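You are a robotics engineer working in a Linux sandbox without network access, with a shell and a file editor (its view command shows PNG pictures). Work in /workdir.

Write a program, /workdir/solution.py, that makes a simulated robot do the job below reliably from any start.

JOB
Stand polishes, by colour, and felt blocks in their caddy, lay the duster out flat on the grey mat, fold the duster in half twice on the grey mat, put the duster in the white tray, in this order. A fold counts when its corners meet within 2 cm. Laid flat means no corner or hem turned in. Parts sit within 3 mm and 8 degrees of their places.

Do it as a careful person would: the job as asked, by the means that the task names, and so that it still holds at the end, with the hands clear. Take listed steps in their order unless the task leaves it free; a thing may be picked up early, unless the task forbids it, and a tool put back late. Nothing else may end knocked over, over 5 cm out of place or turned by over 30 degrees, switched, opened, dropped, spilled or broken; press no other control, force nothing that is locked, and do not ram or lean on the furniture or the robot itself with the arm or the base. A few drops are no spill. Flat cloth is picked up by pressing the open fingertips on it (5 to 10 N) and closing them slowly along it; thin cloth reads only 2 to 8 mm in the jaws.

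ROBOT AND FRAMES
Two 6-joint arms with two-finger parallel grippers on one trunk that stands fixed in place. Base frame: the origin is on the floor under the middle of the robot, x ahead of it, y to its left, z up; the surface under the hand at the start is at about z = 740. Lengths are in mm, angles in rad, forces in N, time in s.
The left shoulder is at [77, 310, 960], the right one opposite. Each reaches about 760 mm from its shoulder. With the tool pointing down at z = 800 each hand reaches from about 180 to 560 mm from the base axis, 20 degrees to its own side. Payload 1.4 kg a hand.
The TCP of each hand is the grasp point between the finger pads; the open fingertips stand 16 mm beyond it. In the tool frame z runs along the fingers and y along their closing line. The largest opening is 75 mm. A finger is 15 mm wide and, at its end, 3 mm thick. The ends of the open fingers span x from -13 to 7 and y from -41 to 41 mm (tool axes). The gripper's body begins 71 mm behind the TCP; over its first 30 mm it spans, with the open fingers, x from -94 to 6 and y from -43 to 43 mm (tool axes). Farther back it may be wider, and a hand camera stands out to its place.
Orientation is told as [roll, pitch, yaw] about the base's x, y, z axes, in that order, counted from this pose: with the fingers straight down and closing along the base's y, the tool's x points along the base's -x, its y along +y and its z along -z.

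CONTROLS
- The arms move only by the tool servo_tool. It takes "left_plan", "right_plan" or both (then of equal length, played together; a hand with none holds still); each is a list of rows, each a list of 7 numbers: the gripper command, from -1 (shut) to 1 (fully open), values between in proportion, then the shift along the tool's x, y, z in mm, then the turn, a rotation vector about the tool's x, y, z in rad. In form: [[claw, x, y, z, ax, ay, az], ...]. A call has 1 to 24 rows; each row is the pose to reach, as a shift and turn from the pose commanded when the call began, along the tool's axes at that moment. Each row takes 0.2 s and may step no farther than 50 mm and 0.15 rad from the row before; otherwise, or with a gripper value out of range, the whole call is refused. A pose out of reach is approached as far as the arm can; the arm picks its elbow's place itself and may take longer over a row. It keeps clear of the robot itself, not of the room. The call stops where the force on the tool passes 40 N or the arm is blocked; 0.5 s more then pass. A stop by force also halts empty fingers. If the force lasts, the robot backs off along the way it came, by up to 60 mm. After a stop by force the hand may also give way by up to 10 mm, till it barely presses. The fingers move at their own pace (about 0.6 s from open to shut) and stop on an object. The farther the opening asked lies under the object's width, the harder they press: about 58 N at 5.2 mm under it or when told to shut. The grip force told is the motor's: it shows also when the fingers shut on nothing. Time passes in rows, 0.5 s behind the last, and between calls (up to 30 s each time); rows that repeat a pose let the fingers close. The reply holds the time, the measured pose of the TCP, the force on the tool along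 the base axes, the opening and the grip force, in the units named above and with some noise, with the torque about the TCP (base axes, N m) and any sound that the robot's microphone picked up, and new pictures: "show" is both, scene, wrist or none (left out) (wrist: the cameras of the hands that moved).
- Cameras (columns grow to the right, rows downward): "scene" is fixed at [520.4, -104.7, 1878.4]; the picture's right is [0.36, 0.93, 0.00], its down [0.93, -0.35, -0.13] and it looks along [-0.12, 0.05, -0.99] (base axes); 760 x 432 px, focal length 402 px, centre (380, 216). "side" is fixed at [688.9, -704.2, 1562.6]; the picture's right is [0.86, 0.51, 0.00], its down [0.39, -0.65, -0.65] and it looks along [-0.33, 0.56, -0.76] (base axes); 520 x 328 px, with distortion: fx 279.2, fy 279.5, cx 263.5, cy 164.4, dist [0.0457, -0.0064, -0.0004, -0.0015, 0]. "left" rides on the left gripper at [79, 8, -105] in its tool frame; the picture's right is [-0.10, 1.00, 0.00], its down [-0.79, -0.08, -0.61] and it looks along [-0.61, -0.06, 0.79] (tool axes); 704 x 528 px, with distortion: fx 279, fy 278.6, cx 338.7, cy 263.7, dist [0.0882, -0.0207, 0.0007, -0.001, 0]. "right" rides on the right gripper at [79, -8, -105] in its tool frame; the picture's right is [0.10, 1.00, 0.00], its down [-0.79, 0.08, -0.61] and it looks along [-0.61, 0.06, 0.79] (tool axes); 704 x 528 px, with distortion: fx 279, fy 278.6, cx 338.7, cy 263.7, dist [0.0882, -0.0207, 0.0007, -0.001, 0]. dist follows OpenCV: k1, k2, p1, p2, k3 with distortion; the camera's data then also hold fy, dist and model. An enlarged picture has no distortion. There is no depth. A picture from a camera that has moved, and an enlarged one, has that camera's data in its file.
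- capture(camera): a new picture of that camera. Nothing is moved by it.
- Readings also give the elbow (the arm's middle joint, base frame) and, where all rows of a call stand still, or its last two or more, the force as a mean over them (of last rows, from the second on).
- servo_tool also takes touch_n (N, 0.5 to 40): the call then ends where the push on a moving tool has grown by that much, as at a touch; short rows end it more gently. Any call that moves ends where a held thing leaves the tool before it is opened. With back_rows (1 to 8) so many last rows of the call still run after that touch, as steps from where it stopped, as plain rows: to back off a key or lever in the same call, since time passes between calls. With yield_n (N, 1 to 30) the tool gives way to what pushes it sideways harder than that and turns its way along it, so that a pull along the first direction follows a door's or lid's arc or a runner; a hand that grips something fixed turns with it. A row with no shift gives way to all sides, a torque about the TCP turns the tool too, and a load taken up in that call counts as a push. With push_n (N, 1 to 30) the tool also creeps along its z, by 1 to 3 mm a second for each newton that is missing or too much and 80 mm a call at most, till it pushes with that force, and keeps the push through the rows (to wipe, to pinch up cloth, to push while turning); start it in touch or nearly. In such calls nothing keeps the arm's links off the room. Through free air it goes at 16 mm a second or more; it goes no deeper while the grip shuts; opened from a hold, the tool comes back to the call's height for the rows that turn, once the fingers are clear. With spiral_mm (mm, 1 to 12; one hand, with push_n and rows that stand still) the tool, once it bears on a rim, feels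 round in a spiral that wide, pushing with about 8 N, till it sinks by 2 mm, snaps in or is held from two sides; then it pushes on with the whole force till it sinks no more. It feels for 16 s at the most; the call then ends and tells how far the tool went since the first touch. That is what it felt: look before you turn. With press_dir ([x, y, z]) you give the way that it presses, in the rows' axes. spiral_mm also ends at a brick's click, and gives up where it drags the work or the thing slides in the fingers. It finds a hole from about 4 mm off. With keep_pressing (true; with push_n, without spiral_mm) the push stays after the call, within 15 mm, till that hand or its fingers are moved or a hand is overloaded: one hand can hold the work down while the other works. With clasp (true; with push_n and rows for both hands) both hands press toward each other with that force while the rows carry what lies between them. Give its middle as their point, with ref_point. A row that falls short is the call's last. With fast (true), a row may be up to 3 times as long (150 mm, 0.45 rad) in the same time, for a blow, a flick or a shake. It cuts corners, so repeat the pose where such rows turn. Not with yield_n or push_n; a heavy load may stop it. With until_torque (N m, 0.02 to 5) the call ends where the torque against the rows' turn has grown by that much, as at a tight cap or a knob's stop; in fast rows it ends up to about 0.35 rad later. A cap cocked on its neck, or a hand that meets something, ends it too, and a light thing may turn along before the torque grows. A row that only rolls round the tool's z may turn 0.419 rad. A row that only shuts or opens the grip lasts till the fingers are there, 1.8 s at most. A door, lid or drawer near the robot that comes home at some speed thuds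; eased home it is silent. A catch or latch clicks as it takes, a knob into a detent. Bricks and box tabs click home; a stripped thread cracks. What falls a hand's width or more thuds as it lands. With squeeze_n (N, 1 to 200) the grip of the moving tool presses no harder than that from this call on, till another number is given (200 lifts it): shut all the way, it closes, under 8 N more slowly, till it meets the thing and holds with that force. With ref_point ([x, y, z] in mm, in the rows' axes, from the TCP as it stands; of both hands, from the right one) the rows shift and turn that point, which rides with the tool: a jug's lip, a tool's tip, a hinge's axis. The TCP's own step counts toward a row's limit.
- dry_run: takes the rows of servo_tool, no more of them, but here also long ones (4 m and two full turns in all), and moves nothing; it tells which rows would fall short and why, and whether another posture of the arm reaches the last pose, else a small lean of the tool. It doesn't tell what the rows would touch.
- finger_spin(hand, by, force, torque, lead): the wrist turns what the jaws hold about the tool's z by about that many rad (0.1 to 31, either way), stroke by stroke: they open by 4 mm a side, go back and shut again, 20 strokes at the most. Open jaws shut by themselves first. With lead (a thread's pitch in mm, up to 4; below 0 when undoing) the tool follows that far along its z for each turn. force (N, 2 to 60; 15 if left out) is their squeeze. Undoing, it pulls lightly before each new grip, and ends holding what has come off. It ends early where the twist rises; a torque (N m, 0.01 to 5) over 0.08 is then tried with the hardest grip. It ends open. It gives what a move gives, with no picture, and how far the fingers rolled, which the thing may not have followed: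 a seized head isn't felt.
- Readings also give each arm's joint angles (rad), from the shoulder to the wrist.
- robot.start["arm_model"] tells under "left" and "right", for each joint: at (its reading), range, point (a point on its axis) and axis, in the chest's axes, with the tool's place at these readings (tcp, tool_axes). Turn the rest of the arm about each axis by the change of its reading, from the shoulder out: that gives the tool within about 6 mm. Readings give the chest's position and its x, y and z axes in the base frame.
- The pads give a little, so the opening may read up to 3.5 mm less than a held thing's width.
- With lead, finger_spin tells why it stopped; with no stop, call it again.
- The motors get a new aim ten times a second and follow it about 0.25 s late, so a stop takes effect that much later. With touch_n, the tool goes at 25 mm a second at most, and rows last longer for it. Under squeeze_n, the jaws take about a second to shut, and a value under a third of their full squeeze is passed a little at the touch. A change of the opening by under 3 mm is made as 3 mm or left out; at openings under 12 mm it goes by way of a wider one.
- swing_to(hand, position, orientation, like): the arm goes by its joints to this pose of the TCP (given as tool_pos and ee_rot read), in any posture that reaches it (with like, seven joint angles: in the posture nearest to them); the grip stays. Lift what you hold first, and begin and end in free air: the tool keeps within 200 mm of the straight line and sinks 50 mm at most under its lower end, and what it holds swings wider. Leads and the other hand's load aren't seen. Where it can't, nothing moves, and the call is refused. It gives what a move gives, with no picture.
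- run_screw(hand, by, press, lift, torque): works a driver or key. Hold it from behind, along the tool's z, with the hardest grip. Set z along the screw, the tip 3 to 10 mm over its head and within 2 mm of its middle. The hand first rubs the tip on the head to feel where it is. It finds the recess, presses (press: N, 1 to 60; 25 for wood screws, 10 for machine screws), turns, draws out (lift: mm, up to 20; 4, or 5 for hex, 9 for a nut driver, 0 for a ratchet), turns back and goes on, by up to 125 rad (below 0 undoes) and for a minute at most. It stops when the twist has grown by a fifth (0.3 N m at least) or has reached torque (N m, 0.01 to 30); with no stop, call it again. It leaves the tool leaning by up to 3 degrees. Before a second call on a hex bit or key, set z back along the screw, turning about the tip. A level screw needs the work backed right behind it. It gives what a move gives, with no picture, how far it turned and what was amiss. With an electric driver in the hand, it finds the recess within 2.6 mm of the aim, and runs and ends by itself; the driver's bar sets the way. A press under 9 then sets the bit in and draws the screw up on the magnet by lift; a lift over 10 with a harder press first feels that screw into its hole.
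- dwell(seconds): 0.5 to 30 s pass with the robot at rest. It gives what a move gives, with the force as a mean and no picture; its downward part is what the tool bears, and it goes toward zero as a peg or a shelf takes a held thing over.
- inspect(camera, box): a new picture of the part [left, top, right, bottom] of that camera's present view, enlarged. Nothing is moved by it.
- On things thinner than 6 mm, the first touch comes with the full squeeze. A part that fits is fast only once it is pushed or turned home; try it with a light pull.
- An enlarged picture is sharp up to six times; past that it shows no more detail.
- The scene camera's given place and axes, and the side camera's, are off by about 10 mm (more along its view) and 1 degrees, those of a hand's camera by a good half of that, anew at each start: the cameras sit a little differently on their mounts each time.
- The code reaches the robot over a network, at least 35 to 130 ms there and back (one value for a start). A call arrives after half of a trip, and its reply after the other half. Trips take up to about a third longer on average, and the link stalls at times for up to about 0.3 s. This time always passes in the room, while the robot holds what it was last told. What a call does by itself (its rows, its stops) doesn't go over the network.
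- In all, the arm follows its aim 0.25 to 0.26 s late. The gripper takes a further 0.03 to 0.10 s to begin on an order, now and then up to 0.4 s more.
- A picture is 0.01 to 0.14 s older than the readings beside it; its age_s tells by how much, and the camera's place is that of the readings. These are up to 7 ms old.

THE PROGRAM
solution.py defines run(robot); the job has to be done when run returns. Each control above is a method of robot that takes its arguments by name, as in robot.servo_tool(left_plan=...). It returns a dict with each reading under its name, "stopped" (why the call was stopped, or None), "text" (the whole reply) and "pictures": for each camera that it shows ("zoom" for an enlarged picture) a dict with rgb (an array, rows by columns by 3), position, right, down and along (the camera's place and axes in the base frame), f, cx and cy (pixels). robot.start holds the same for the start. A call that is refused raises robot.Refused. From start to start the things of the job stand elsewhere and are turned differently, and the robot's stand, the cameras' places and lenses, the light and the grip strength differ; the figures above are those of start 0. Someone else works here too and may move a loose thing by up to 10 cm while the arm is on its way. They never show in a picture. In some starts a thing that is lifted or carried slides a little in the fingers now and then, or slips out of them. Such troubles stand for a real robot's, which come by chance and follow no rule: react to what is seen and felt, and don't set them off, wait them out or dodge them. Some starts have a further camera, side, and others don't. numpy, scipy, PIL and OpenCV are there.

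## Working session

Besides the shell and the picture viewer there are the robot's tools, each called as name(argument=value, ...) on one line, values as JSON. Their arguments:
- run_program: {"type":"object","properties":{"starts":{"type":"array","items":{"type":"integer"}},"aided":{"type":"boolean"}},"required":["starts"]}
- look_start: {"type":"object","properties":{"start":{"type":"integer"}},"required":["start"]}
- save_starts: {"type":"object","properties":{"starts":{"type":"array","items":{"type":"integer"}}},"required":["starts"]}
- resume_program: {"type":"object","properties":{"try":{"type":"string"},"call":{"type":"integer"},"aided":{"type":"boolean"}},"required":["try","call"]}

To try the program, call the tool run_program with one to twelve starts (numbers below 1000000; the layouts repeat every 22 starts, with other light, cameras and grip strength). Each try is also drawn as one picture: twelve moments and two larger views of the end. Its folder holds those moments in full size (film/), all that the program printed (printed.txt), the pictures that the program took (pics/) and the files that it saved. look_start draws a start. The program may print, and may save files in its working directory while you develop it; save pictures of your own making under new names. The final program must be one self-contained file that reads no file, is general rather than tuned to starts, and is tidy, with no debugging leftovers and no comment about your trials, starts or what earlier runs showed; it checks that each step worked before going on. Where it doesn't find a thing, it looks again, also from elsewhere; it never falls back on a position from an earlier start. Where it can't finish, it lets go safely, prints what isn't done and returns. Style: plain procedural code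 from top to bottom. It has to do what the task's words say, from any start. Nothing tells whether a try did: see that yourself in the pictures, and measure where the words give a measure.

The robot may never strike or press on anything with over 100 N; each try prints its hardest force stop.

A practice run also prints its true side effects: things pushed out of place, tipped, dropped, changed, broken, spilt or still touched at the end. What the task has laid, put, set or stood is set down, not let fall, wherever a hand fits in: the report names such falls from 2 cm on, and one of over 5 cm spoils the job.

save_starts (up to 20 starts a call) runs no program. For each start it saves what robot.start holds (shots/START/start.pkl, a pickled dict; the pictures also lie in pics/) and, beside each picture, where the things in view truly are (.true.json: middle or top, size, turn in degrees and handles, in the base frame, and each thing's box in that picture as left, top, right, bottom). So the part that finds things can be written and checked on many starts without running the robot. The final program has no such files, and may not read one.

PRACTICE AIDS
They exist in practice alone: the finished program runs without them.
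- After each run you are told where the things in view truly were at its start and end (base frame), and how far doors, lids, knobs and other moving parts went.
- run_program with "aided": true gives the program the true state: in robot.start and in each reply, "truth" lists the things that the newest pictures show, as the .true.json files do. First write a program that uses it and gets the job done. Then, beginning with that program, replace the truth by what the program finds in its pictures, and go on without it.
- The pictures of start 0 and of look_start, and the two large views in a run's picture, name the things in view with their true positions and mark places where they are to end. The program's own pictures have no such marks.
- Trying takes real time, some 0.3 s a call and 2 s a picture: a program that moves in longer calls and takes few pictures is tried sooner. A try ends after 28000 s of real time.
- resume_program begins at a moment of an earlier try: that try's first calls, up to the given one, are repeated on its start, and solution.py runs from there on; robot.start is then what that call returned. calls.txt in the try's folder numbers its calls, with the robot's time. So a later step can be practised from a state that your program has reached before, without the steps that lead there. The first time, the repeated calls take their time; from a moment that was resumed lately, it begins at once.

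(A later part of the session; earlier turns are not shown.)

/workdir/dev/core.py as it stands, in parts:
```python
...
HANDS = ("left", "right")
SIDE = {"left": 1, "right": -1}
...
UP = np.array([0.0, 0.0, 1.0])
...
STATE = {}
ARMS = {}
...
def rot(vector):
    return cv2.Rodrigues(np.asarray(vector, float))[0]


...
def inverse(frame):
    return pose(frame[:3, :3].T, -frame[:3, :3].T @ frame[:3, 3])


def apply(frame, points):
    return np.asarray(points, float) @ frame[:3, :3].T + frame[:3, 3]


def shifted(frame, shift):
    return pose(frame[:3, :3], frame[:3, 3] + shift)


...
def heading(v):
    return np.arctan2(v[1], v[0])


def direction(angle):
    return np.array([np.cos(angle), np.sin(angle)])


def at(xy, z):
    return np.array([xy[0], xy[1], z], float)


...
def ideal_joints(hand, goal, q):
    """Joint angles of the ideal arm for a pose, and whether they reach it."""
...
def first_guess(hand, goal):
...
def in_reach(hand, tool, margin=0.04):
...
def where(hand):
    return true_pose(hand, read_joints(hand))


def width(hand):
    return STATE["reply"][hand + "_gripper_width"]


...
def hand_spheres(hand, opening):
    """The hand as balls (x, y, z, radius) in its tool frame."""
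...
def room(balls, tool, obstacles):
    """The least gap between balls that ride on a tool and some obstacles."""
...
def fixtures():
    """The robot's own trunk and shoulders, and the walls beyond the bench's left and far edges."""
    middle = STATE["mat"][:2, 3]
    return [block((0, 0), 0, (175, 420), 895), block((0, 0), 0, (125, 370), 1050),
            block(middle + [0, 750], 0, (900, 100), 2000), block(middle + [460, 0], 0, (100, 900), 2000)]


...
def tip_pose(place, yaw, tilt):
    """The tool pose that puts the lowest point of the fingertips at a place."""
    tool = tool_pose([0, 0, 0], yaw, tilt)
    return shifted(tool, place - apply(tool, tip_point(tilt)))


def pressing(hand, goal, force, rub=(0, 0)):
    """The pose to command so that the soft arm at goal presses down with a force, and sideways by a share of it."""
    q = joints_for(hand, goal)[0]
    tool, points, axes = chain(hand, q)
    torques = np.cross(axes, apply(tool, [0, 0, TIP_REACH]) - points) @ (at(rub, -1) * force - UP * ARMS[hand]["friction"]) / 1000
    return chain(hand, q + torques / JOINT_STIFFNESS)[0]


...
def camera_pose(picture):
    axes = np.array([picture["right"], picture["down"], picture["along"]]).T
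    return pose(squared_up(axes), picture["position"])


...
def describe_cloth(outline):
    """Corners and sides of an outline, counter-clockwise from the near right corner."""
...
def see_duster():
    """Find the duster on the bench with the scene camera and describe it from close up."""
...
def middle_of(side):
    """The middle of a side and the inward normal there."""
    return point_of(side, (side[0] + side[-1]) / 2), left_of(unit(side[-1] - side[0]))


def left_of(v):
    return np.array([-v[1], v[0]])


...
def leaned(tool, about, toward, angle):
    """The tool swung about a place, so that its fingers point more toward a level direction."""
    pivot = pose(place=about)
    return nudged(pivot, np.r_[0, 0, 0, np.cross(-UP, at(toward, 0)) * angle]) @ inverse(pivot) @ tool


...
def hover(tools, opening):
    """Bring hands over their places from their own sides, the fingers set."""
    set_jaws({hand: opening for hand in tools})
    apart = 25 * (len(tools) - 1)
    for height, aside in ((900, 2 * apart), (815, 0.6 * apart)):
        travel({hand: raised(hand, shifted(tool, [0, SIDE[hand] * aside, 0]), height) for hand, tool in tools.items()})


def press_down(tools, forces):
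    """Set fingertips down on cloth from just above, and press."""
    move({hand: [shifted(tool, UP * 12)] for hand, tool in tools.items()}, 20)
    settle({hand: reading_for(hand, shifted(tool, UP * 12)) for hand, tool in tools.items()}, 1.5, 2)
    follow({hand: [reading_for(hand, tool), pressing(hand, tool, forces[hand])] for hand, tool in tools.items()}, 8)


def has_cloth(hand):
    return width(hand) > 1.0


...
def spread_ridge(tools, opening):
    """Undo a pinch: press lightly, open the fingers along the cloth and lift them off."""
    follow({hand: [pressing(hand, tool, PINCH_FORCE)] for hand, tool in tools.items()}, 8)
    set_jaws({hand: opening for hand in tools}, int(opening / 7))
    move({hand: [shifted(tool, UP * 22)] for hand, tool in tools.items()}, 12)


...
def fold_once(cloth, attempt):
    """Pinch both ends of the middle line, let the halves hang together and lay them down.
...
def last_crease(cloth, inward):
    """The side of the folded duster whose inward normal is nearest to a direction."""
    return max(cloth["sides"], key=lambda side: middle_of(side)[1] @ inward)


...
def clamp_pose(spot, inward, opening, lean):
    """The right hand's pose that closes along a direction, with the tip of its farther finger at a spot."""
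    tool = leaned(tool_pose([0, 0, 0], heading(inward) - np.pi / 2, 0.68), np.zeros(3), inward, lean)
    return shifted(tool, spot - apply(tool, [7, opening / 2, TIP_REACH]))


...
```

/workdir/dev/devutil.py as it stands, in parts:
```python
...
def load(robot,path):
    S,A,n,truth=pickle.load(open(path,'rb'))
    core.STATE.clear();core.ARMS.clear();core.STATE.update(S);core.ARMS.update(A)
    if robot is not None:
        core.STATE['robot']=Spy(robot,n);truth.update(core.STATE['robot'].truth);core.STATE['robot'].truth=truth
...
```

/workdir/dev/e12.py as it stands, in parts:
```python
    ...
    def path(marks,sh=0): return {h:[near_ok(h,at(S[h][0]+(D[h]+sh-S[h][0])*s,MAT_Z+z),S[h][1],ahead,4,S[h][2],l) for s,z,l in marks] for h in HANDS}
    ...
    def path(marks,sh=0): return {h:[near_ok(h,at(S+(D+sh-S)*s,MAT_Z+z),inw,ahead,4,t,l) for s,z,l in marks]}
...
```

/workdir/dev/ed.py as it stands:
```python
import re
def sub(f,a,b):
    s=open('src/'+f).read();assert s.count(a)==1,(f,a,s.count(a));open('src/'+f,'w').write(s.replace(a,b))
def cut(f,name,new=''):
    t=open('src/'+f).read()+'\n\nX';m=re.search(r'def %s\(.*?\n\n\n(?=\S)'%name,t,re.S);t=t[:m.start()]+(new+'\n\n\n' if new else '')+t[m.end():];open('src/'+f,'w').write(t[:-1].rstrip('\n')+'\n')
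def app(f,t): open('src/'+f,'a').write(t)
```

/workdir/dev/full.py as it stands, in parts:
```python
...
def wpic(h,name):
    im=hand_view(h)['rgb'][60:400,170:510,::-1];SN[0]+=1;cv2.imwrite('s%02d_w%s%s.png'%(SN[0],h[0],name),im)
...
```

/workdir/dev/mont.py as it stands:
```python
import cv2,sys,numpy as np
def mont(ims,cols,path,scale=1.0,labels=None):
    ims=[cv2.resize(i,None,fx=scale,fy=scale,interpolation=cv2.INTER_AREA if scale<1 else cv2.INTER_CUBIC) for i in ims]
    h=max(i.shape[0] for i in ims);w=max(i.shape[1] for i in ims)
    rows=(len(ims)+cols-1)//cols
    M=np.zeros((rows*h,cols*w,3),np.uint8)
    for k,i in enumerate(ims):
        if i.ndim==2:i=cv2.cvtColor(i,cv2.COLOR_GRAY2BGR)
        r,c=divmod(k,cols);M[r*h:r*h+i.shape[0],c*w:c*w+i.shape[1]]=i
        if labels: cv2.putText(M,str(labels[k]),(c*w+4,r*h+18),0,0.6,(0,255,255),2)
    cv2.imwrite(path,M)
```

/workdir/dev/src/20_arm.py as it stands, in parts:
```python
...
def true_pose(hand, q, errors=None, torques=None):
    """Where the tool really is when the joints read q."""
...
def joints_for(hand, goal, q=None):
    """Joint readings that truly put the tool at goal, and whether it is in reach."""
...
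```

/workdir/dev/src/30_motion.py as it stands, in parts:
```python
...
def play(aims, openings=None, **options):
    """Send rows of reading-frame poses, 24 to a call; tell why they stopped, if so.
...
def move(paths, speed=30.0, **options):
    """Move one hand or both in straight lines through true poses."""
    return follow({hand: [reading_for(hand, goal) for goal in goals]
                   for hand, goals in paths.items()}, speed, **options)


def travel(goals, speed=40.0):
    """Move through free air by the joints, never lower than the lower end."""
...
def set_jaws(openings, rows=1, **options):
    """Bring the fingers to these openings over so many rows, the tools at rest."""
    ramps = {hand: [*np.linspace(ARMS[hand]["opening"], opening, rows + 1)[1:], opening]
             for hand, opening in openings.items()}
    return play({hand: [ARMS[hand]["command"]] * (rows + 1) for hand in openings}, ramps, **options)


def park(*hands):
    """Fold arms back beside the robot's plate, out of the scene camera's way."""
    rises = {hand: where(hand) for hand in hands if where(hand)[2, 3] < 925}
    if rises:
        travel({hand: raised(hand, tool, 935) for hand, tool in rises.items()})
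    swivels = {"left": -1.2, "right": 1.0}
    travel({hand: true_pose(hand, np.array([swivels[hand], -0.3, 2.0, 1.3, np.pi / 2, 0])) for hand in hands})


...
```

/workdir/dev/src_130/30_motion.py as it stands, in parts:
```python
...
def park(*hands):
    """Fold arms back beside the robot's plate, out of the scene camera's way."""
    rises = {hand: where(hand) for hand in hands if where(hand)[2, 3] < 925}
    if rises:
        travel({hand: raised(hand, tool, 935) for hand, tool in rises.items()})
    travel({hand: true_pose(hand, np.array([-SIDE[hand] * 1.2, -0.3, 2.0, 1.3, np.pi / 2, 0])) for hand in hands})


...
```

```bash
cd /workdir/dev; cp final.py fallback2.py; R=../runs/134_start; echo 281; tail -n 7 ${R}281/dev.txt | cut -c1-330; echo 233; grep -vE "saved|TK|LAG" ${R}233/dev.txt | cut -c1-230 | tail -n 32; echo 231;  grep -vE "saved" ${R}231/dev.txt | cut -c1-200 | head -n 30; echo 240; tail -n 7 ${R}240/dev.txt | cut -c1-200
```

```text
281
[341 644] pulled -18 -9,-13 5,-8 0,-17 =17
[344 647] S [4, 8] TF -10,-13 5,-9 1,-16 =16
[350 659] F2 -10,-13 4,-9 0,-16 =16
[350 659] saved fold2
[396 734] RIM -10,-13 2,-6 -2,-14 =16
[396 734] saved staged
[407 758] moves 5
233
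[471 871] WID [] 2.3 3.2
[477 881] S [42, 29] TN -36,-24 5,4 -10,-3 =49 W (2.0, 3.2)
[489 898] pulled -36 -2,-8 5,3 -10,1 =15
[492 901] S [15, 14] TN -8,-11 6,3 -9,-2 =20
[500 911] pulled -22 5,-6 4,1 -12,-4 =17
[503 914] S [10, 11] TN -3,-11 7,1 -9,-4 =17
[509 926] F2 -4,-11 6,0 -10,-4 =16
[556 1009] RIM -6,-16 5,2 -2,2 =22
[564 1026] call 564 servo_tool stopped: in row 21 (right hand): the arm was blocked (hand on something outside); the commanded pose is now the measured one [[0.476, 1.164, 0.0, 1.014, 0.225, 1.691, 0.22]] [] [] ['lift_into_tray', 
[565 1030] call 565 servo_tool stopped: in row 9 (right hand): the arm was blocked (hand on something outside); the commanded pose is now the measured one [[0.476, 1.19, 0.0, 0.949, 0.286, 1.688, 0.22]] [] [] ['lift_into_tray', 'c
[570 1040] SL  1.9 1.1 0.0 -0.0 CL -6,-16 6,3 -1,2 =22 51.6 hands 2
[573 1051] IN -6,-16 6,3 -1,2 =22
[579 1061] TR -6,-16 6,3 -1,2 =22 box [[176, -65], [333, 102]] tray [0, 0]
[584 1061] RIM -6,-16 6,3 -1,2 =22
[593 1080] call 593 servo_tool stopped: in row 23 (right hand): the arm was blocked (hand on something outside); the commanded pose is now the measured one [[0.482, 1.176, 0.0, 0.976, 0.281, 1.703, 0.241]] [] [] ['lift_into_tray',
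[594 1083] call 594 servo_tool stopped: in row 9 (right hand): the arm was blocked (hand on something outside); the commanded pose is now the measured one [[0.483, 1.175, 0.0, 0.983, 0.26, 1.71, 0.243]] [] [] ['lift_into_tray', 'c
[599 1094] SL  0.0 CL -7,-16 5,2 -2,1 =22 52.2 hands 2
[602 1105] IN -7,-16 5,2 -2,1 =22
[608 1115] TR -7,-16 5,2 -2,1 =22 box [[173, -67], [332, 101]] tray [0, 1]
[613 1115] RIM -7,-16 5,2 -2,1 =22
[621 1134] call 621 servo_tool stopped: in row 23 (right hand): the arm was blocked (hand on something outside); the commanded pose is now the measured one [[0.482, 1.171, 0.0, 0.988, 0.269, 1.717, 0.258]] [] [] ['lift_into_tray',
[622 1137] call 622 servo_tool stopped: in row 9 (right hand): the arm was blocked (hand on something outside); the commanded pose is now the measured one [[0.483, 1.171, 0.0, 0.986, 0.278, 1.719, 0.258]] [] [] ['lift_into_tray', 
[627 1148] SL  0.0 CL -8,-15 4,2 -2,1 =21 51.9 hands 2
[630 1159] IN -8,-15 4,2 -2,1 =21
[636 1169] TR -8,-15 4,2 -2,1 =21 box [[170, -68], [332, 101]] tray [0, 2]
[641 1169] RIM -8,-15 4,2 -2,1 =21
[650 1189] call 650 servo_tool stopped: in row 23 (right hand): the arm was blocked (hand on something outside); the commanded pose is now the measured one [[0.492, 1.155, 0.0, 1.019, 0.267, 1.756, 0.304]] [] [] ['lift_into_tray',
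[651 1192] call 651 servo_tool stopped: in row 9 (right hand): the arm was blocked (hand on something outside); the commanded pose is now the measured one [[0.494, 1.155, 0.0, 1.019, 0.26, 1.754, 0.3]] [] [] ['lift_into_tray', 'cl
[656 1203] SL  0.1 CL -8,-15 5,2 -1,1 =21 51.6 hands 2
[659 1214] IN -8,-15 5,2 -1,1 =21
[665 1224] TR -8,-15 5,2 -1,1 =21 box [[167, -69], [333, 105]] tray [1, 0]
[668 1226] moves 5
231
[- 0] VAR {'trial': 0}
[60 100] FRAME [-14, 0]
[205 341] PARTS 341
[304 525] call 304 servo_tool stopped:  [] ["left hand out of reach, approached as far as the arm can: row 7 (row 7: the arm would meet the robot's body; short by 9.0 mm and 0.0 rad)"] [] 
[310 537] LAY ldppppp 0.946
[320 558] LAG r-2 l3
[320 558] WID [] 2.0 2.7
[322 558] TK r [8, 16] [134, -133] 2.7
[324 558] TK l [34, -2] [111, -147] 2.0
[343 612] call 343 servo_tool stopped:  [] ["left hand out of reach, approached as far as the arm can: row 3 (row 3: the arm can't take that pose from this posture; short by 10.0 mm and 0.0 rad)"] [] 
[354 633] call 354 servo_tool stopped:  [] ["left hand out of reach, approached as far as the arm can: row 11 (row 11: the arm would meet the robot's body; short by 5.0 mm and 0.0 rad)"] [] 
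[383 686] call 383 servo_tool stopped:  [] ["right hand out of reach, approached as far as the arm can: row 3 (row 3: the arm would meet the robot's body; short by 6.0 mm and 0.017 rad)"] [] 
[388 695] SIDES 1 0.958
[424 768] call 424 servo_tool stopped:  [] ["right hand out of reach, approached as far as the arm can: row 4 (row 4: the arm would meet the robot's body; short by 9.0 mm and 0.035 rad)"] [] 
[430 781] LAY ppppppp 0.965
[440 806] LAG r-5 l-2
[440 806] THIN ['left'] 0.0 2.4
[491 910] LAY ppp 0.964
[501 932] LAG r-4 l-4
[501 932] THIN ['left'] 0.0 2.4
[552 1042] LAY ppp 0.957
[562 1066] LAG r-2 l-3
[562 1066] THIN ['left'] 0.0 2.7
[585 1121] LAY p 0.971
[595 1145] LAG r-4 l-3
[595 1145] THIN ['left'] 0.0 2.7
[682 1342] call 682 servo_tool stopped: in row 1 (left hand): the arm was blocked; the commanded pose is now the measured one [[0.459, 1.019, 0.0, 1.197, 0.351, 1.524, -0.009]] [] [] ['pull_corners', 
[714 1408] moves 5
240
[275 474] call 275 servo_tool stopped:  [] ['right hand out of reach, approached as far as the arm can: row 5 (row 5: the arm is stretched; short by 12.0 mm and 0.0 rad)'] [] 
[286 494] SIDES 0 0.912
[307 535] call 307 servo_tool stopped:  [] ["right hand out of reach, approached as far as the arm can: row 8 (row 8: the arm would meet the robot's body; short by 11.0 mm and 0.017 rad)"] [] 
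[321 561] call 321 servo_tool stopped:  [] ["left hand out of reach, approached as far as the arm can: row 1 (row 1: the arm would meet the robot's body; short by 3.0 mm and 0.017 rad)"] [] 
[327 572] LAY ldppppppp 0.934
[327 572] saved laid
[328 588] moves 5
```

View /workdir/runs/134_start233/film.png

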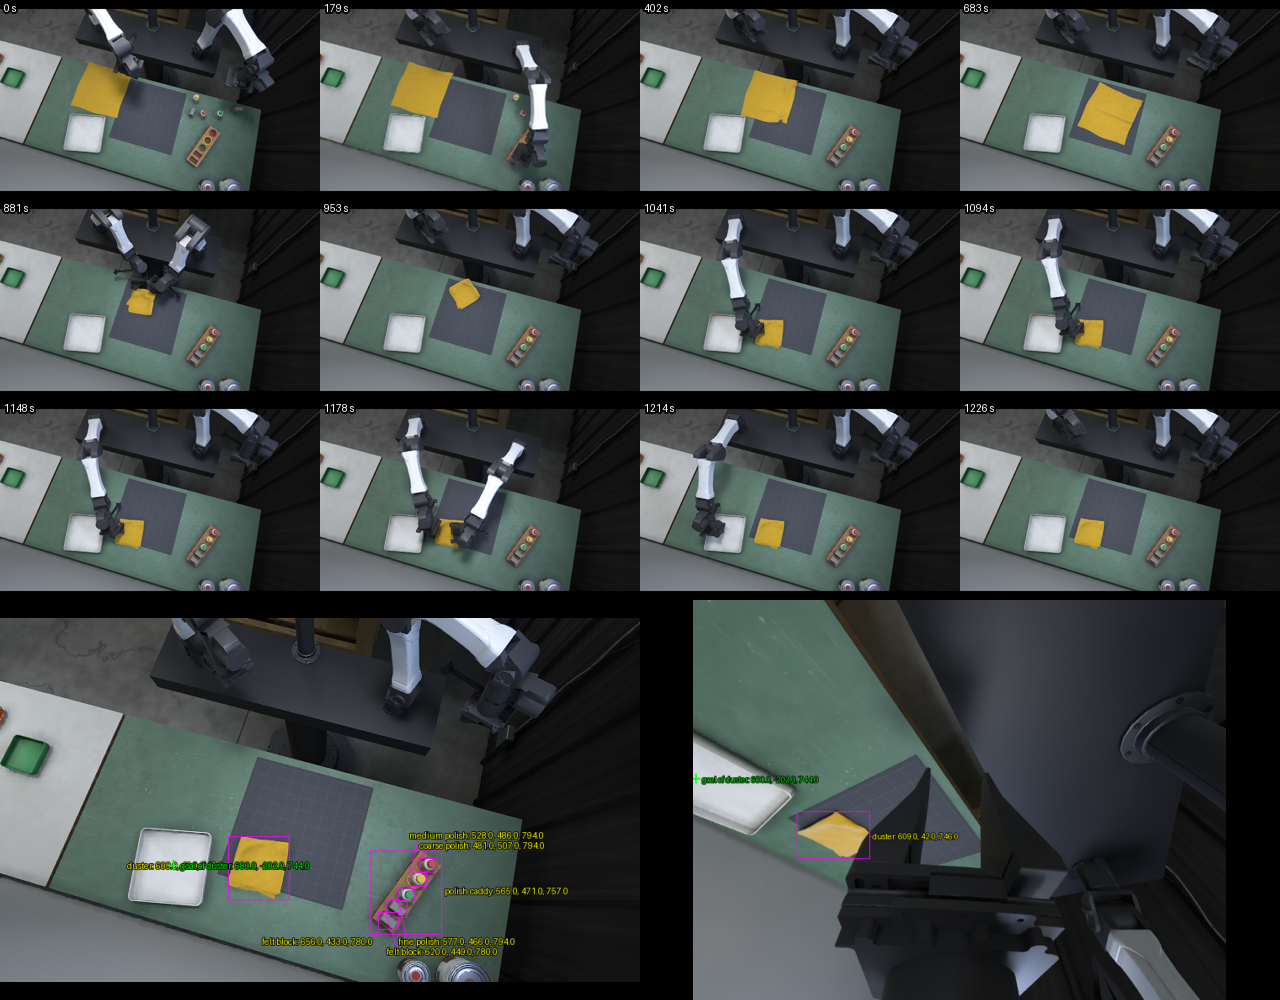

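```bash
cd /workdir/dev; cat > t_c.py <<'E'
import sys;sys.path.insert(0,'.')
from full import *
np.set_printoptions(linewidth=200,suppress=True,precision=3)
for n,h,runs in ((231,'left',(132,133,134)),(231,'right',(133,134)),(233,'right',(132,134)),(245,'left',(133,134)),(273,'right',(133,134))):
  q=None
  for r in runs:
    load(None,'../runs/%d_start%d/cal.pkl'%(r,n));a=ARMS[h];m=STATE['mat'][:2,3]
    if q is None: q=joints_for(h,tip_pose(at(m+[-10,SIDE[h]*140],743),-SIDE[h]*np.pi/2,.35))[0]
    T=true_pose(h,q);print(n,h,r,len(a['sightings']),'tip',(apply(T,[7,0,16])-at(m,0)).round(1),'roll %.3f'%T[2,1],'mount',gap(a['told_mount'],a['mount']))
E
python3 t_c.py; grep -E "stopped|LAG|THIN|WID|TK" ../runs/134_start233/dev.txt | head -12 | cut -c1-220; sed -n 1,58p src/20_arm.py; tail -3 ../runs/134_start281/calls.txt
```

```text
231 left 132 9 tip [-10. 140. 743.] roll 0.000 mount [  7.5    -6.03  -11.956   0.002   0.      0.002]
231 left 133 9 tip [-10.3 140.2 742.9] roll -0.001 mount [  7.595  -5.975 -12.121   0.002   0.      0.002]
231 left 134 9 tip [-10.7 140.2 743.1] roll 0.001 mount [  7.654  -5.977 -12.09    0.002   0.      0.001]
231 right 133 9 tip [ -10. -140.  743.] roll -0.000 mount [-15.703   0.819  15.402   0.003  -0.002  -0.004]
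231 right 134 9 tip [ -10.1 -139.7  743.2] roll -0.001 mount [-15.764   0.838  15.402   0.003  -0.002  -0.005]
233 right 132 9 tip [ -10. -140.  743.] roll 0.000 mount [  1.578  -5.127 -10.558   0.002  -0.001  -0.001]
233 right 134 9 tip [ -11.2 -140.2  743.5] roll -0.002 mount [  1.632  -5.117 -10.621   0.003  -0.001  -0.002]
245 left 133 9 tip [-10. 140. 743.] roll 0.000 mount [-1.182 -2.626  2.543  0.001  0.    -0.   ]
245 left 134 9 tip [ -9.7 139.7 743. ] roll -0.001 mount [-1.179 -2.634  2.54   0.001  0.    -0.   ]
273 right 133 9 tip [ -10. -140.  743.] roll -0.000 mount [-3.997 -4.557  0.426  0.001 -0.001  0.001]
273 right 134 9 tip [ -10.4 -139.9  743. ] roll 0.001 mount [-3.999 -4.561  0.429  0.001 -0.001  0.001]
[226 374] call 226 servo_tool stopped:  [] ["right hand out of reach, approached as far as the arm can: row 1 (row 1: the arm can't take that pose from this posture; short by 0.0 mm and 0.052 rad)"] [] 
[309 525] LAG r-3 l-2
[309 525] THIN ['right'] 2.6 0.0
[341 596] LAG r-3 l-0
[341 596] THIN ['right'] 2.6 0.0
[373 664] LAG r-4 l-2
[373 664] THIN ['right'] 2.3 0.0
[418 759] LAG r-3 l-3
[418 759] WID [] 2.6 2.6
[420 759] TK r [9, 16] [134, -134] 2.6
[422 759] TK l [16, 15] [130, -131] 2.6
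[471 871] LAG l-3 r-4
# ---------------------------------------------------------------- arm model

JOINTS = [0, 1, 3, 4, 5, 6]
# Where the last two joints cross, in the tool frame.
WRIST = np.array([-44.0, 0.0, -166.0])
# Expected size of each error of an arm: joint zeros, sag under the arm's own
# weight, place and lean of its foot, and place and turn of the tool on it.
ERROR_SCALE = np.r_[[0.04] * 6, 0.001, 0.004, 0.006, [20.0] * 3, [0.012] * 3, [3.0] * 3, [0.012] * 3]


def set_up_arm(hand):
    start = STATE["reply"]
    model = start["arm_model"][hand]
    chest = pose(squared_up(np.array(start["chest axes"]).T), start["chest position"])
    arm = ARMS[hand] = {
        "zero": np.array(model["at"])[JOINTS],
        "range": np.array(model["range"])[JOINTS],
        "points": apply(chest, np.array(model["point"])[JOINTS]),
        "axes": np.array([chest[:3, :3] @ unit(model["axis"][j]) for j in JOINTS]),
        "tool": chest @ pose(squared_up(np.array(model["tool_axes"]).T), model["tcp"]),
        "errors": np.zeros(len(ERROR_SCALE)),
        "sightings": [],
        "opening": FULL_OPENING,
        "friction": 0.0,
    }
    arm["command"] = read_pose(hand)
    arm["told_mount"] = inverse(arm["command"]) @ camera_pose(start["pictures"][hand])
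    arm["mount"] = arm["told_mount"]


def chain(hand, q):
    """Tool pose, joint points and joint axes of the ideal arm."""
    arm = ARMS[hand]
    turn, shift = np.eye(3), np.zeros(3)
    points, axes = np.empty((6, 3)), np.empty((6, 3))
    for j, angle in enumerate(q - arm["zero"]):
        points[j], axes[j] = turn @ arm["points"][j] + shift, turn @ arm["axes"][j]
        turn = turn @ rot(arm["axes"][j] * angle)
        shift = points[j] - turn @ arm["points"][j]
    return pose(turn, shift) @ arm["tool"], points, axes


def weight_torques(hand, q):
    """Rough torques (N m) of the arm's own weight on its three pitch joints."""
    tool, points, axes = chain(hand, q)
    middles = np.array([points[1:3].mean(0), points[2:4].mean(0), apply(tool, [-45, 0, -135])])
    moments = [np.cross(middles[j - 1:] - points[j], -UP * 0.00981) @ axes[j] for j in (1, 2, 3)]
    return np.array([m @ np.array([1.4, 1.0, 1.5])[j:] for j, m in enumerate(moments)])


def true_pose(hand, q, errors=None, torques=None):
    """Where the tool really is when the joints read q."""
    e = ARMS[hand]["errors"] if errors is None else errors
    torques = weight_torques(hand, q) if torques is None else torques
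    tool = chain(hand, q + e[:6] + np.r_[0, e[6:9] * torques, 0, 0])[0]
    foot = pose(place=ARMS[hand]["points"][0])
    return nudged(foot, e[9:15]) @ inverse(foot) @ tool @ pose(rot(e[18:21]), e[15:18])

405 750.0 s servo_tool
406 753.5 s servo_tool
407 758.3 s servo_tool
```

```bash
cd /workdir/dev; cat > t_l.py <<'E'
import glob,cv2,sys
from mont import *
ims=[];lab=[]
for n in (231,233,240):
    fs=sorted(glob.glob('../runs/134_start%d/*laid*.png'%n))[:5]
    for f in fs: im=cv2.imread(f);ims.append(cv2.resize(im,(330,330)));lab.append('%d %s'%(n,f.split('/')[-1]))
mont(ims,5,'/workdir/out/a.png',1,lab)
E
python3 t_l.py; ls ../runs/134_start231 | head -30; grep -n "def keep" -A8 *.py | head -14
```

```text
cal.pkl
calls.txt
dev.txt
film
film.png
laid.pkl
pics
printed.txt
rec.pkl
s01_laid.png
s02_laid.png
s03_laid.png
s04_laid.png
s05_laid.png
solution.py
stocked.pkl
devutil.py:7:    def keep(s,r):
devutil.py-8-        seen=set()
devutil.py-9-        for t in r.get('truth') or []:
devutil.py-10-            k=t['name']+('2' if t['name'] in seen else '');seen.add(t['name']);s.truth[k]=t
devutil.py-11-    def __getattr__(s,name):
devutil.py-12-        def f(**kw):
devutil.py-13-            if s.t>LIMIT[0]: LIMIT[0]=1e9;raise core.Unfinished('dev time limit')
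devutil.py-14-            r=getattr(s.r,name)(**kw);s.n+=1;s.keep(r);s.t=r.get('time_s',s.t)
devutil.py-15-            if r.get('stopped') or 'out of reach' in r['text'] or 'sound' in r['text']:
--
e7.py:27:def keep(name,d):
e7.py-28-    REC[name]=dict(view=d['view'],outline=d['outline'],c=d['corners'],true=corners(),m=STATE['mat'][:2,3]);pickle.dump(REC,open('rec.pkl','wb'));pic(name,d);save(name)
e7.py-29-def guarded(f):
e7.py-30-    def run(robot):
```

View /workdir/out/a.png

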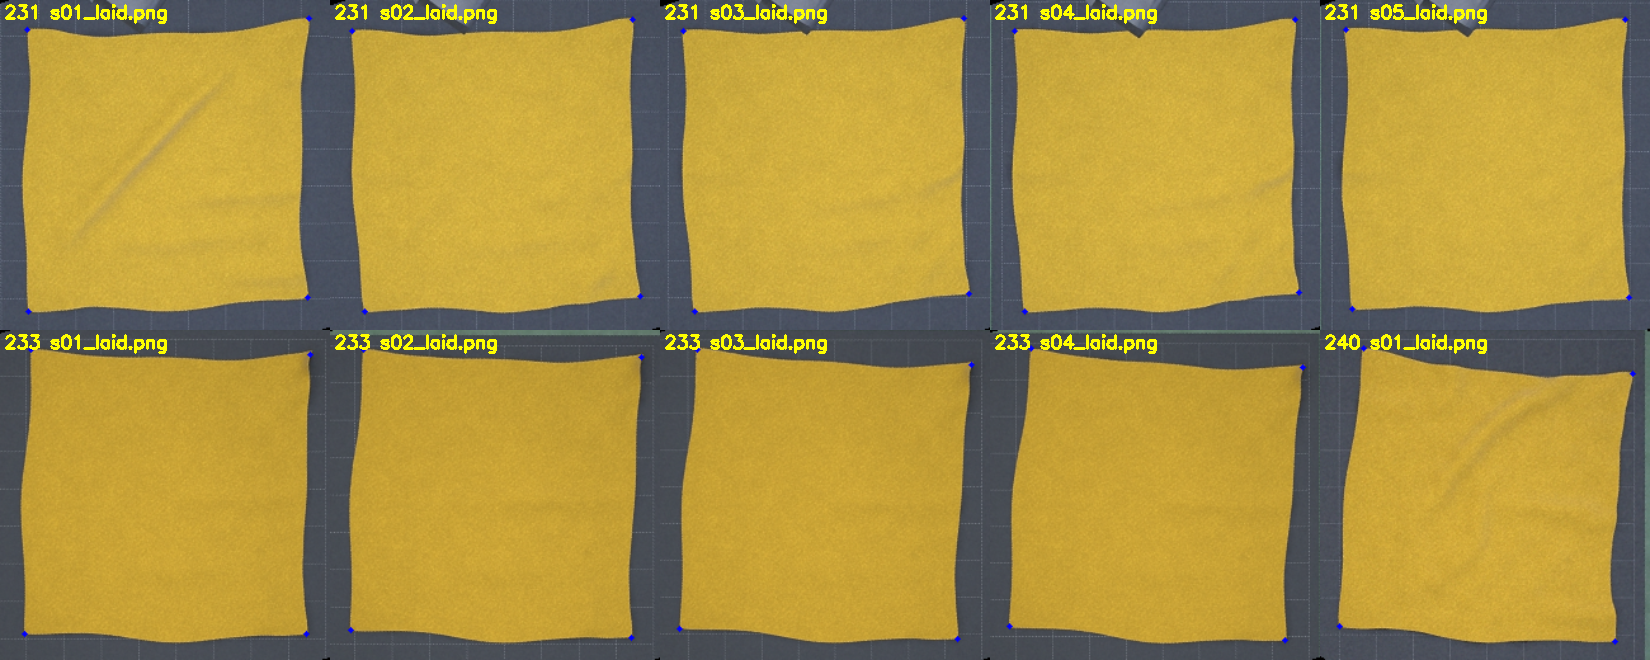

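```bash
cd /workdir/dev; python3 - <<'E'
from ed import *
sub('30_motion.py','''    swivels = {"left": -1.2, "right": 1.0}
    travel({hand: true_pose(hand, np.array([swivels[hand], -0.3, 2.0, 1.3, np.pi / 2, 0])) for hand in hands})''','''    travel({hand: true_pose(hand, np.array([-SIDE[hand] * 1.2, -0.3, 2.0, 1.3, np.pi / 2, 0])) for hand in hands})''')
E
python3 mk.py; grep -E "LAY" ../runs/134_start233/dev.txt | head -1
cat > ../solution.py <<'E'
import sys; sys.path.insert(0,'/workdir/dev')
from full import *
@guarded
def run(robot):
    LIMIT[0]=1e9;load(None,'/workdir/runs/134_start233/laid.pkl');STATE.update(robot=Spy(robot),reply=robot.start)
    for h in HANDS: ARMS[h]['friction']=0
    d=see_duster();h='right';e,i=middle_of(d['sides'][0]);t=tip_pose(at(e+9*i,743),heading(i),.35)
    hover({h:t},42)
    for name,op,roll,f,dep,tilt in (('same',42,0,5.5,9,.35),('r+',42,.04,5.5,9,.35),('r-',42,-.04,5.5,9,.35),('op60',60,0,5.5,9,.35),('same2',42,0,5.5,9,.35)):
        s=at(e+dep*i,743);t=leaned(tip_pose(s,heading(i),tilt),s,left_of(i),roll);set_jaws({h:op})
        press_down({h:t},{h:f});P=lambda:'%s roll %.3f'%(((apply(where(h),[7,0,16])-s)@rot(UP*heading(i))).round(1),where(h)[2,1]);a=P();wpic(h,name)
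        sh=np.r_[np.linspace(0,1,int(op/4.5)+1)[1:],1,1]
        for part in (sh[:5],sh[5:]):
            play({h:[pressing(h,t,f*(1-.35*x)) for x in part]},{h:op*(1-part)});a+=' | '+P()
            if name=='same' or part[0]>sh[0]: wpic(h,name)
        move({h:[shifted(t,UP*15)]},10);log('DIAG',name,width(h),a,STATE['reply']['right_force']);spread_ridge({h:t},60) if has_cloth(h) else set_jaws({h:op})
E
```

```text
2273 lines; dup set() unused [] undefined set()
[299 502] LAY ldppp 0.982
```

resume_program(try="134_start233", call=299, aided=true)

```text
start 233: the program ran to its end; ended at 595 s after 66 calls; force stops 0; side effects: none; picture: runs/135_start233/film.png
truly, at the start (base frame, mm): polish caddy middle [567.0, 471.0, 757.0], turned -22.0 degrees; coarse polish middle [391.0, 424.0, 786.0], turned -89.0 degrees; medium polish middle [312.0, 363.0, 786.0], turned 55.0 degrees; fine polish middle [367.0, 517.0, 786.0], turned 176.0 degrees; felt block middle [309.0, 620.0, 772.0], turned -163.0 degrees; felt block middle [398.0, 362.0, 772.0], turned -94.0 degrees; duster middle [399.0, -208.0, 741.0], its own corners [[242.0, -52.0, 737.0], [244.0, -354.0, 738.0], [547.0, -358.0, 741.0], [545.0, -56.0, 746.0]], 100% lying open; grey mat top [475.0, 120.0, 742.0], turned -90.0 degrees; white tray top [679.0, -205.0, 744.0], turned -79.0 degrees
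truly, at the end (base frame, mm): polish caddy middle [565.0, 471.0, 757.0], turned -23.0 degrees; coarse polish middle [481.0, 507.0, 794.0], turned -128.0 degrees; medium polish middle [528.0, 486.0, 794.0], turned 17.0 degrees; fine polish middle [577.0, 466.0, 794.0], turned 138.0 degrees; felt block middle [656.0, 433.0, 780.0], turned 157.0 degrees; felt block middle [620.0, 449.0, 780.0], turned 157.0 degrees; duster middle [463.0, 105.0, 744.0], its own corners [[315.0, 255.0, 754.0], [319.0, -40.0, 743.0], [604.0, -46.0, 743.0], [604.0, 255.0, 745.0]], 97% lying open; grey mat top [475.0, 120.0, 742.0], turned -90.0 degrees; white tray top [679.0, -205.0, 744.0], turned -79.0 degrees; tray middle [679.0, -205.0, 752.0], turned -79.0 degrees
```

```bash
cd /workdir/dev; R=$(ls -d ../runs/135_*); cat $R/dev.txt | cut -c1-220; python3 - <<E
import glob,cv2
from mont import *
fs=sorted(glob.glob('$R/s*_w*.png'))[:12];mont([cv2.resize(cv2.imread(f)[60:260,70:270],(300,300)) for f in fs],6,'/workdir/out/a.png',1,[f.split('/')[-1] for f in fs])
E
```

```text
[15 519] DIAG same 0.0 [0.7 1.1 2.8] roll -0.039 | [0.5 2.9 2.2] roll -0.030 | [0.5 3.6 2.1] roll -0.029 [0.6, 0.8, -0.6]
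[25 531] DIAG r+ 2.0 [0.5 0.2 1.7] roll -0.000 | [ 0.9 -0.6  2.1] roll -0.003 | [ 1.4 -0.8  2.5] roll -0.006 [-0.5, 0.4, -0.3]
[38 549] DIAG r- 2.6 [ 0.6 -0.1  3.5] roll -0.078 | [-0.1  1.4  2.6] roll -0.074 | [0.5 1.7 2.6] roll -0.074 [3.7, 1.2, -1.0]
[50 567] DIAG op60 2.6 [ 1.6 -0.   3.1] roll -0.041 | [0.9 2.2 2.2] roll -0.030 | [0.9 2.3 2.2] roll -0.033 [1.9, 1.0, -0.8]
[63 585] DIAG same2 1.7 [-0.6  0.2  2.3] roll -0.038 | [-0.3  2.6  2. ] roll -0.030 | [1.5 0.3 2.5] roll -0.043 [0.3, -0.1, -1.4]
[65 593] call 65 servo_tool stopped:  [] ["right hand out of reach, approached as far as the arm can: row 1 (row 1: the arm can't take that pose from this posture; short by 0.0 mm and 0.052 rad)"] [] 
```

View /workdir/out/a.png

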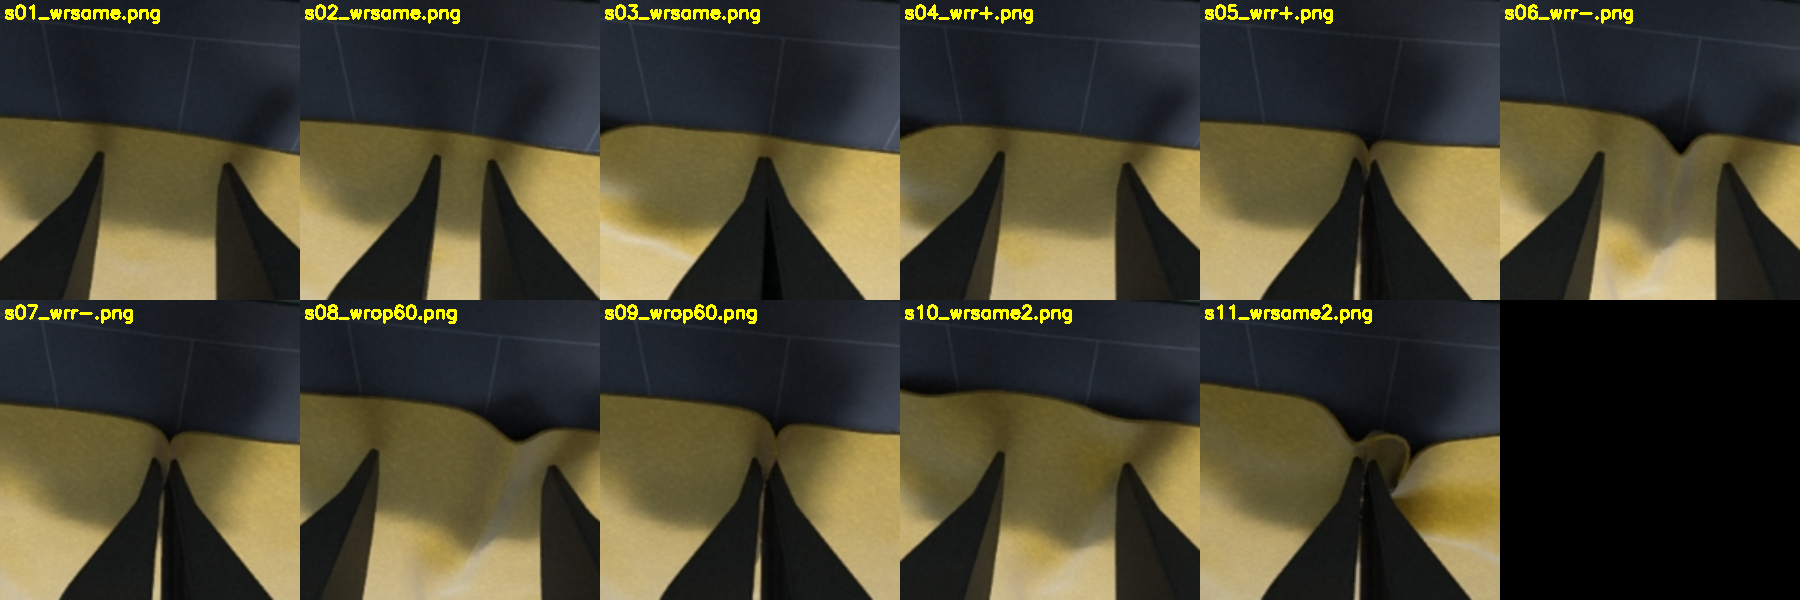

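```bash
cd /workdir/dev; cat > t_r.py <<'E'
import sys;sys.path.insert(0,'.')
from full import *
import json,glob,re,pickle
np.set_printoptions(linewidth=200,suppress=True,precision=3)
out={}
for r in sorted(glob.glob('../runs/13[34]_*')):
    load(None,r+'/cal.pkl');L=open(r+'/dev.txt').read().split('\n');f1=1
    for l in L:
        if 'TURN' in l: f1=2
        m=re.match(r'\[(\d+) \d+\] TK (.) \[(-?\d+), (-?\d+)\]',l)
        if not m: continue
        h='right' if m[2]=='r' else 'left';fs=[f for f in sorted(glob.glob(r+'/pics/*_%s.json'%h)) if int(f.split('/')[-1][:3])<=int(m[1])]
        v=json.load(open(fs[-1]));T=camera_pose(v)@inverse(ARMS[h]['told_mount']);q=ideal_joints(h,T,first_guess(h,T))[0]
        out.setdefault((f1,h),[]).append((int(round(true_pose(h,q)[2,1]*1000)),int(m[3])-int(m[4])))
for k,v in out.items(): print(k,sorted(v))
r='../runs/134_start281';load(None,r+'/staged.pkl');R=pickle.load(open(r+'/rec.pkl','rb'));d=describe_cloth(R['staged']['outline']);edge,inward=middle_of(last_crease(d,direction(np.radians(97))))
op=np.r_[np.arange(52,0,-4.),0,0];tools=[clamp_pose(at(edge+38*inward,746),inward,o,min(.4,np.arcsin(4/o))) for o in np.maximum(op,6)]
for t in tools[4:9]: q,ok=joints_for('right',t);print(ok,q,gap(t,pressing('right',t,6)))
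r='../runs/134_start240';load(None,r+'/laid.pkl');R=pickle.load(open(r+'/rec.pkl','rb'));d=describe_cloth(R['laid']['outline']);print(STATE['mat'][:2,3],d['corners'])
nw=core.nearest_workable
def spy(h,spot,*a):
    t=nw(h,spot,*a)
    if t is None: T=tip_pose(spot,a[0],a[1]);print('none',h,spot,in_reach(h,T),[round(room(hand_spheres(h,30),T,[o])) for o in fixtures()+STATE['standing']])
    return t
core.nearest_workable=spy;core.lay_over=lambda *a,**k:print('OK')
try: core.fold_once(d,0)
except Unfinished as e: print(e)
E
python3 t_r.py
```

```text
(1, 'right') [(-7, -7), (-6, -6), (-5, -7), (-5, -2), (-4, -7), (-3, -3), (-3, 26), (-2, -8), (-2, -6), (-2, -4), (1, -7), (1, -5), (1, -5), (1, -2), (2, -4), (3, -8), (3, -7), (3, -7), (4, -2), (5, -7), (5, -6), (5, -5), (8, -6), (10, -5)]
(1, 'left') [(-2, 0), (-2, 36), (-1, 1), (-1, 3), (-1, 7), (0, -3), (0, 3), (1, 3), (1, 3), (1, 8), (2, 7), (2, 10), (3, 0), (3, 1), (3, 5), (4, 2), (4, 6), (5, -2), (5, 2), (5, 3), (7, 0), (9, 2), (11, 4)]
(2, 'right') [(-29, -15), (1, -1), (3, -8), (4, -20), (4, -11), (5, -11), (5, -5), (6, -10), (8, -14), (9, -6), (10, -77), (10, -13), (11, -54), (12, -11)]
True [0.565 1.425 0.473 0.534 1.807 0.514] [-36.735 -11.186 -44.204  -0.031   0.097  -0.061]
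True [0.565 1.419 0.488 0.52  1.797 0.521] [-36.844 -11.45  -44.444  -0.032   0.098  -0.061]
False [0.567 2.059 0.035 1.536 1.799 0.527] [-265.125 -155.917 -212.606   -0.596    0.904   -0.08 ]
True [0.56  1.391 0.552 0.468 1.765 0.542] [-37.318 -12.171 -45.056  -0.036   0.101  -0.062]
False [0.562 2.059 0.035 1.536 1.763 0.551] [-267.1   -155.073 -213.138   -0.615    0.922   -0.077]
[468.88   67.574] [[300.88  -45.426]
 [597.88  -72.426]
 [614.88  224.574]
 [327.88  243.574]]
none left [470.206 217.599 743.   ] True [245, 295, 357, 310, 245, 295, 357, 310, 44, 171, 131, 30, 30, 0, -22, 79, 82]
none left [470.206 217.599 743.   ] True [245, 295, 357, 310, 245, 295, 357, 310, 44, 171, 131, 30, 30, 0, -22, 79, 82]
none left [470.206 217.599 743.   ] True [245, 295, 357, 310, 245, 295, 357, 310, 44, 171, 131, 30, 30, 0, -22, 79, 82]
the duster lies out of reach
```

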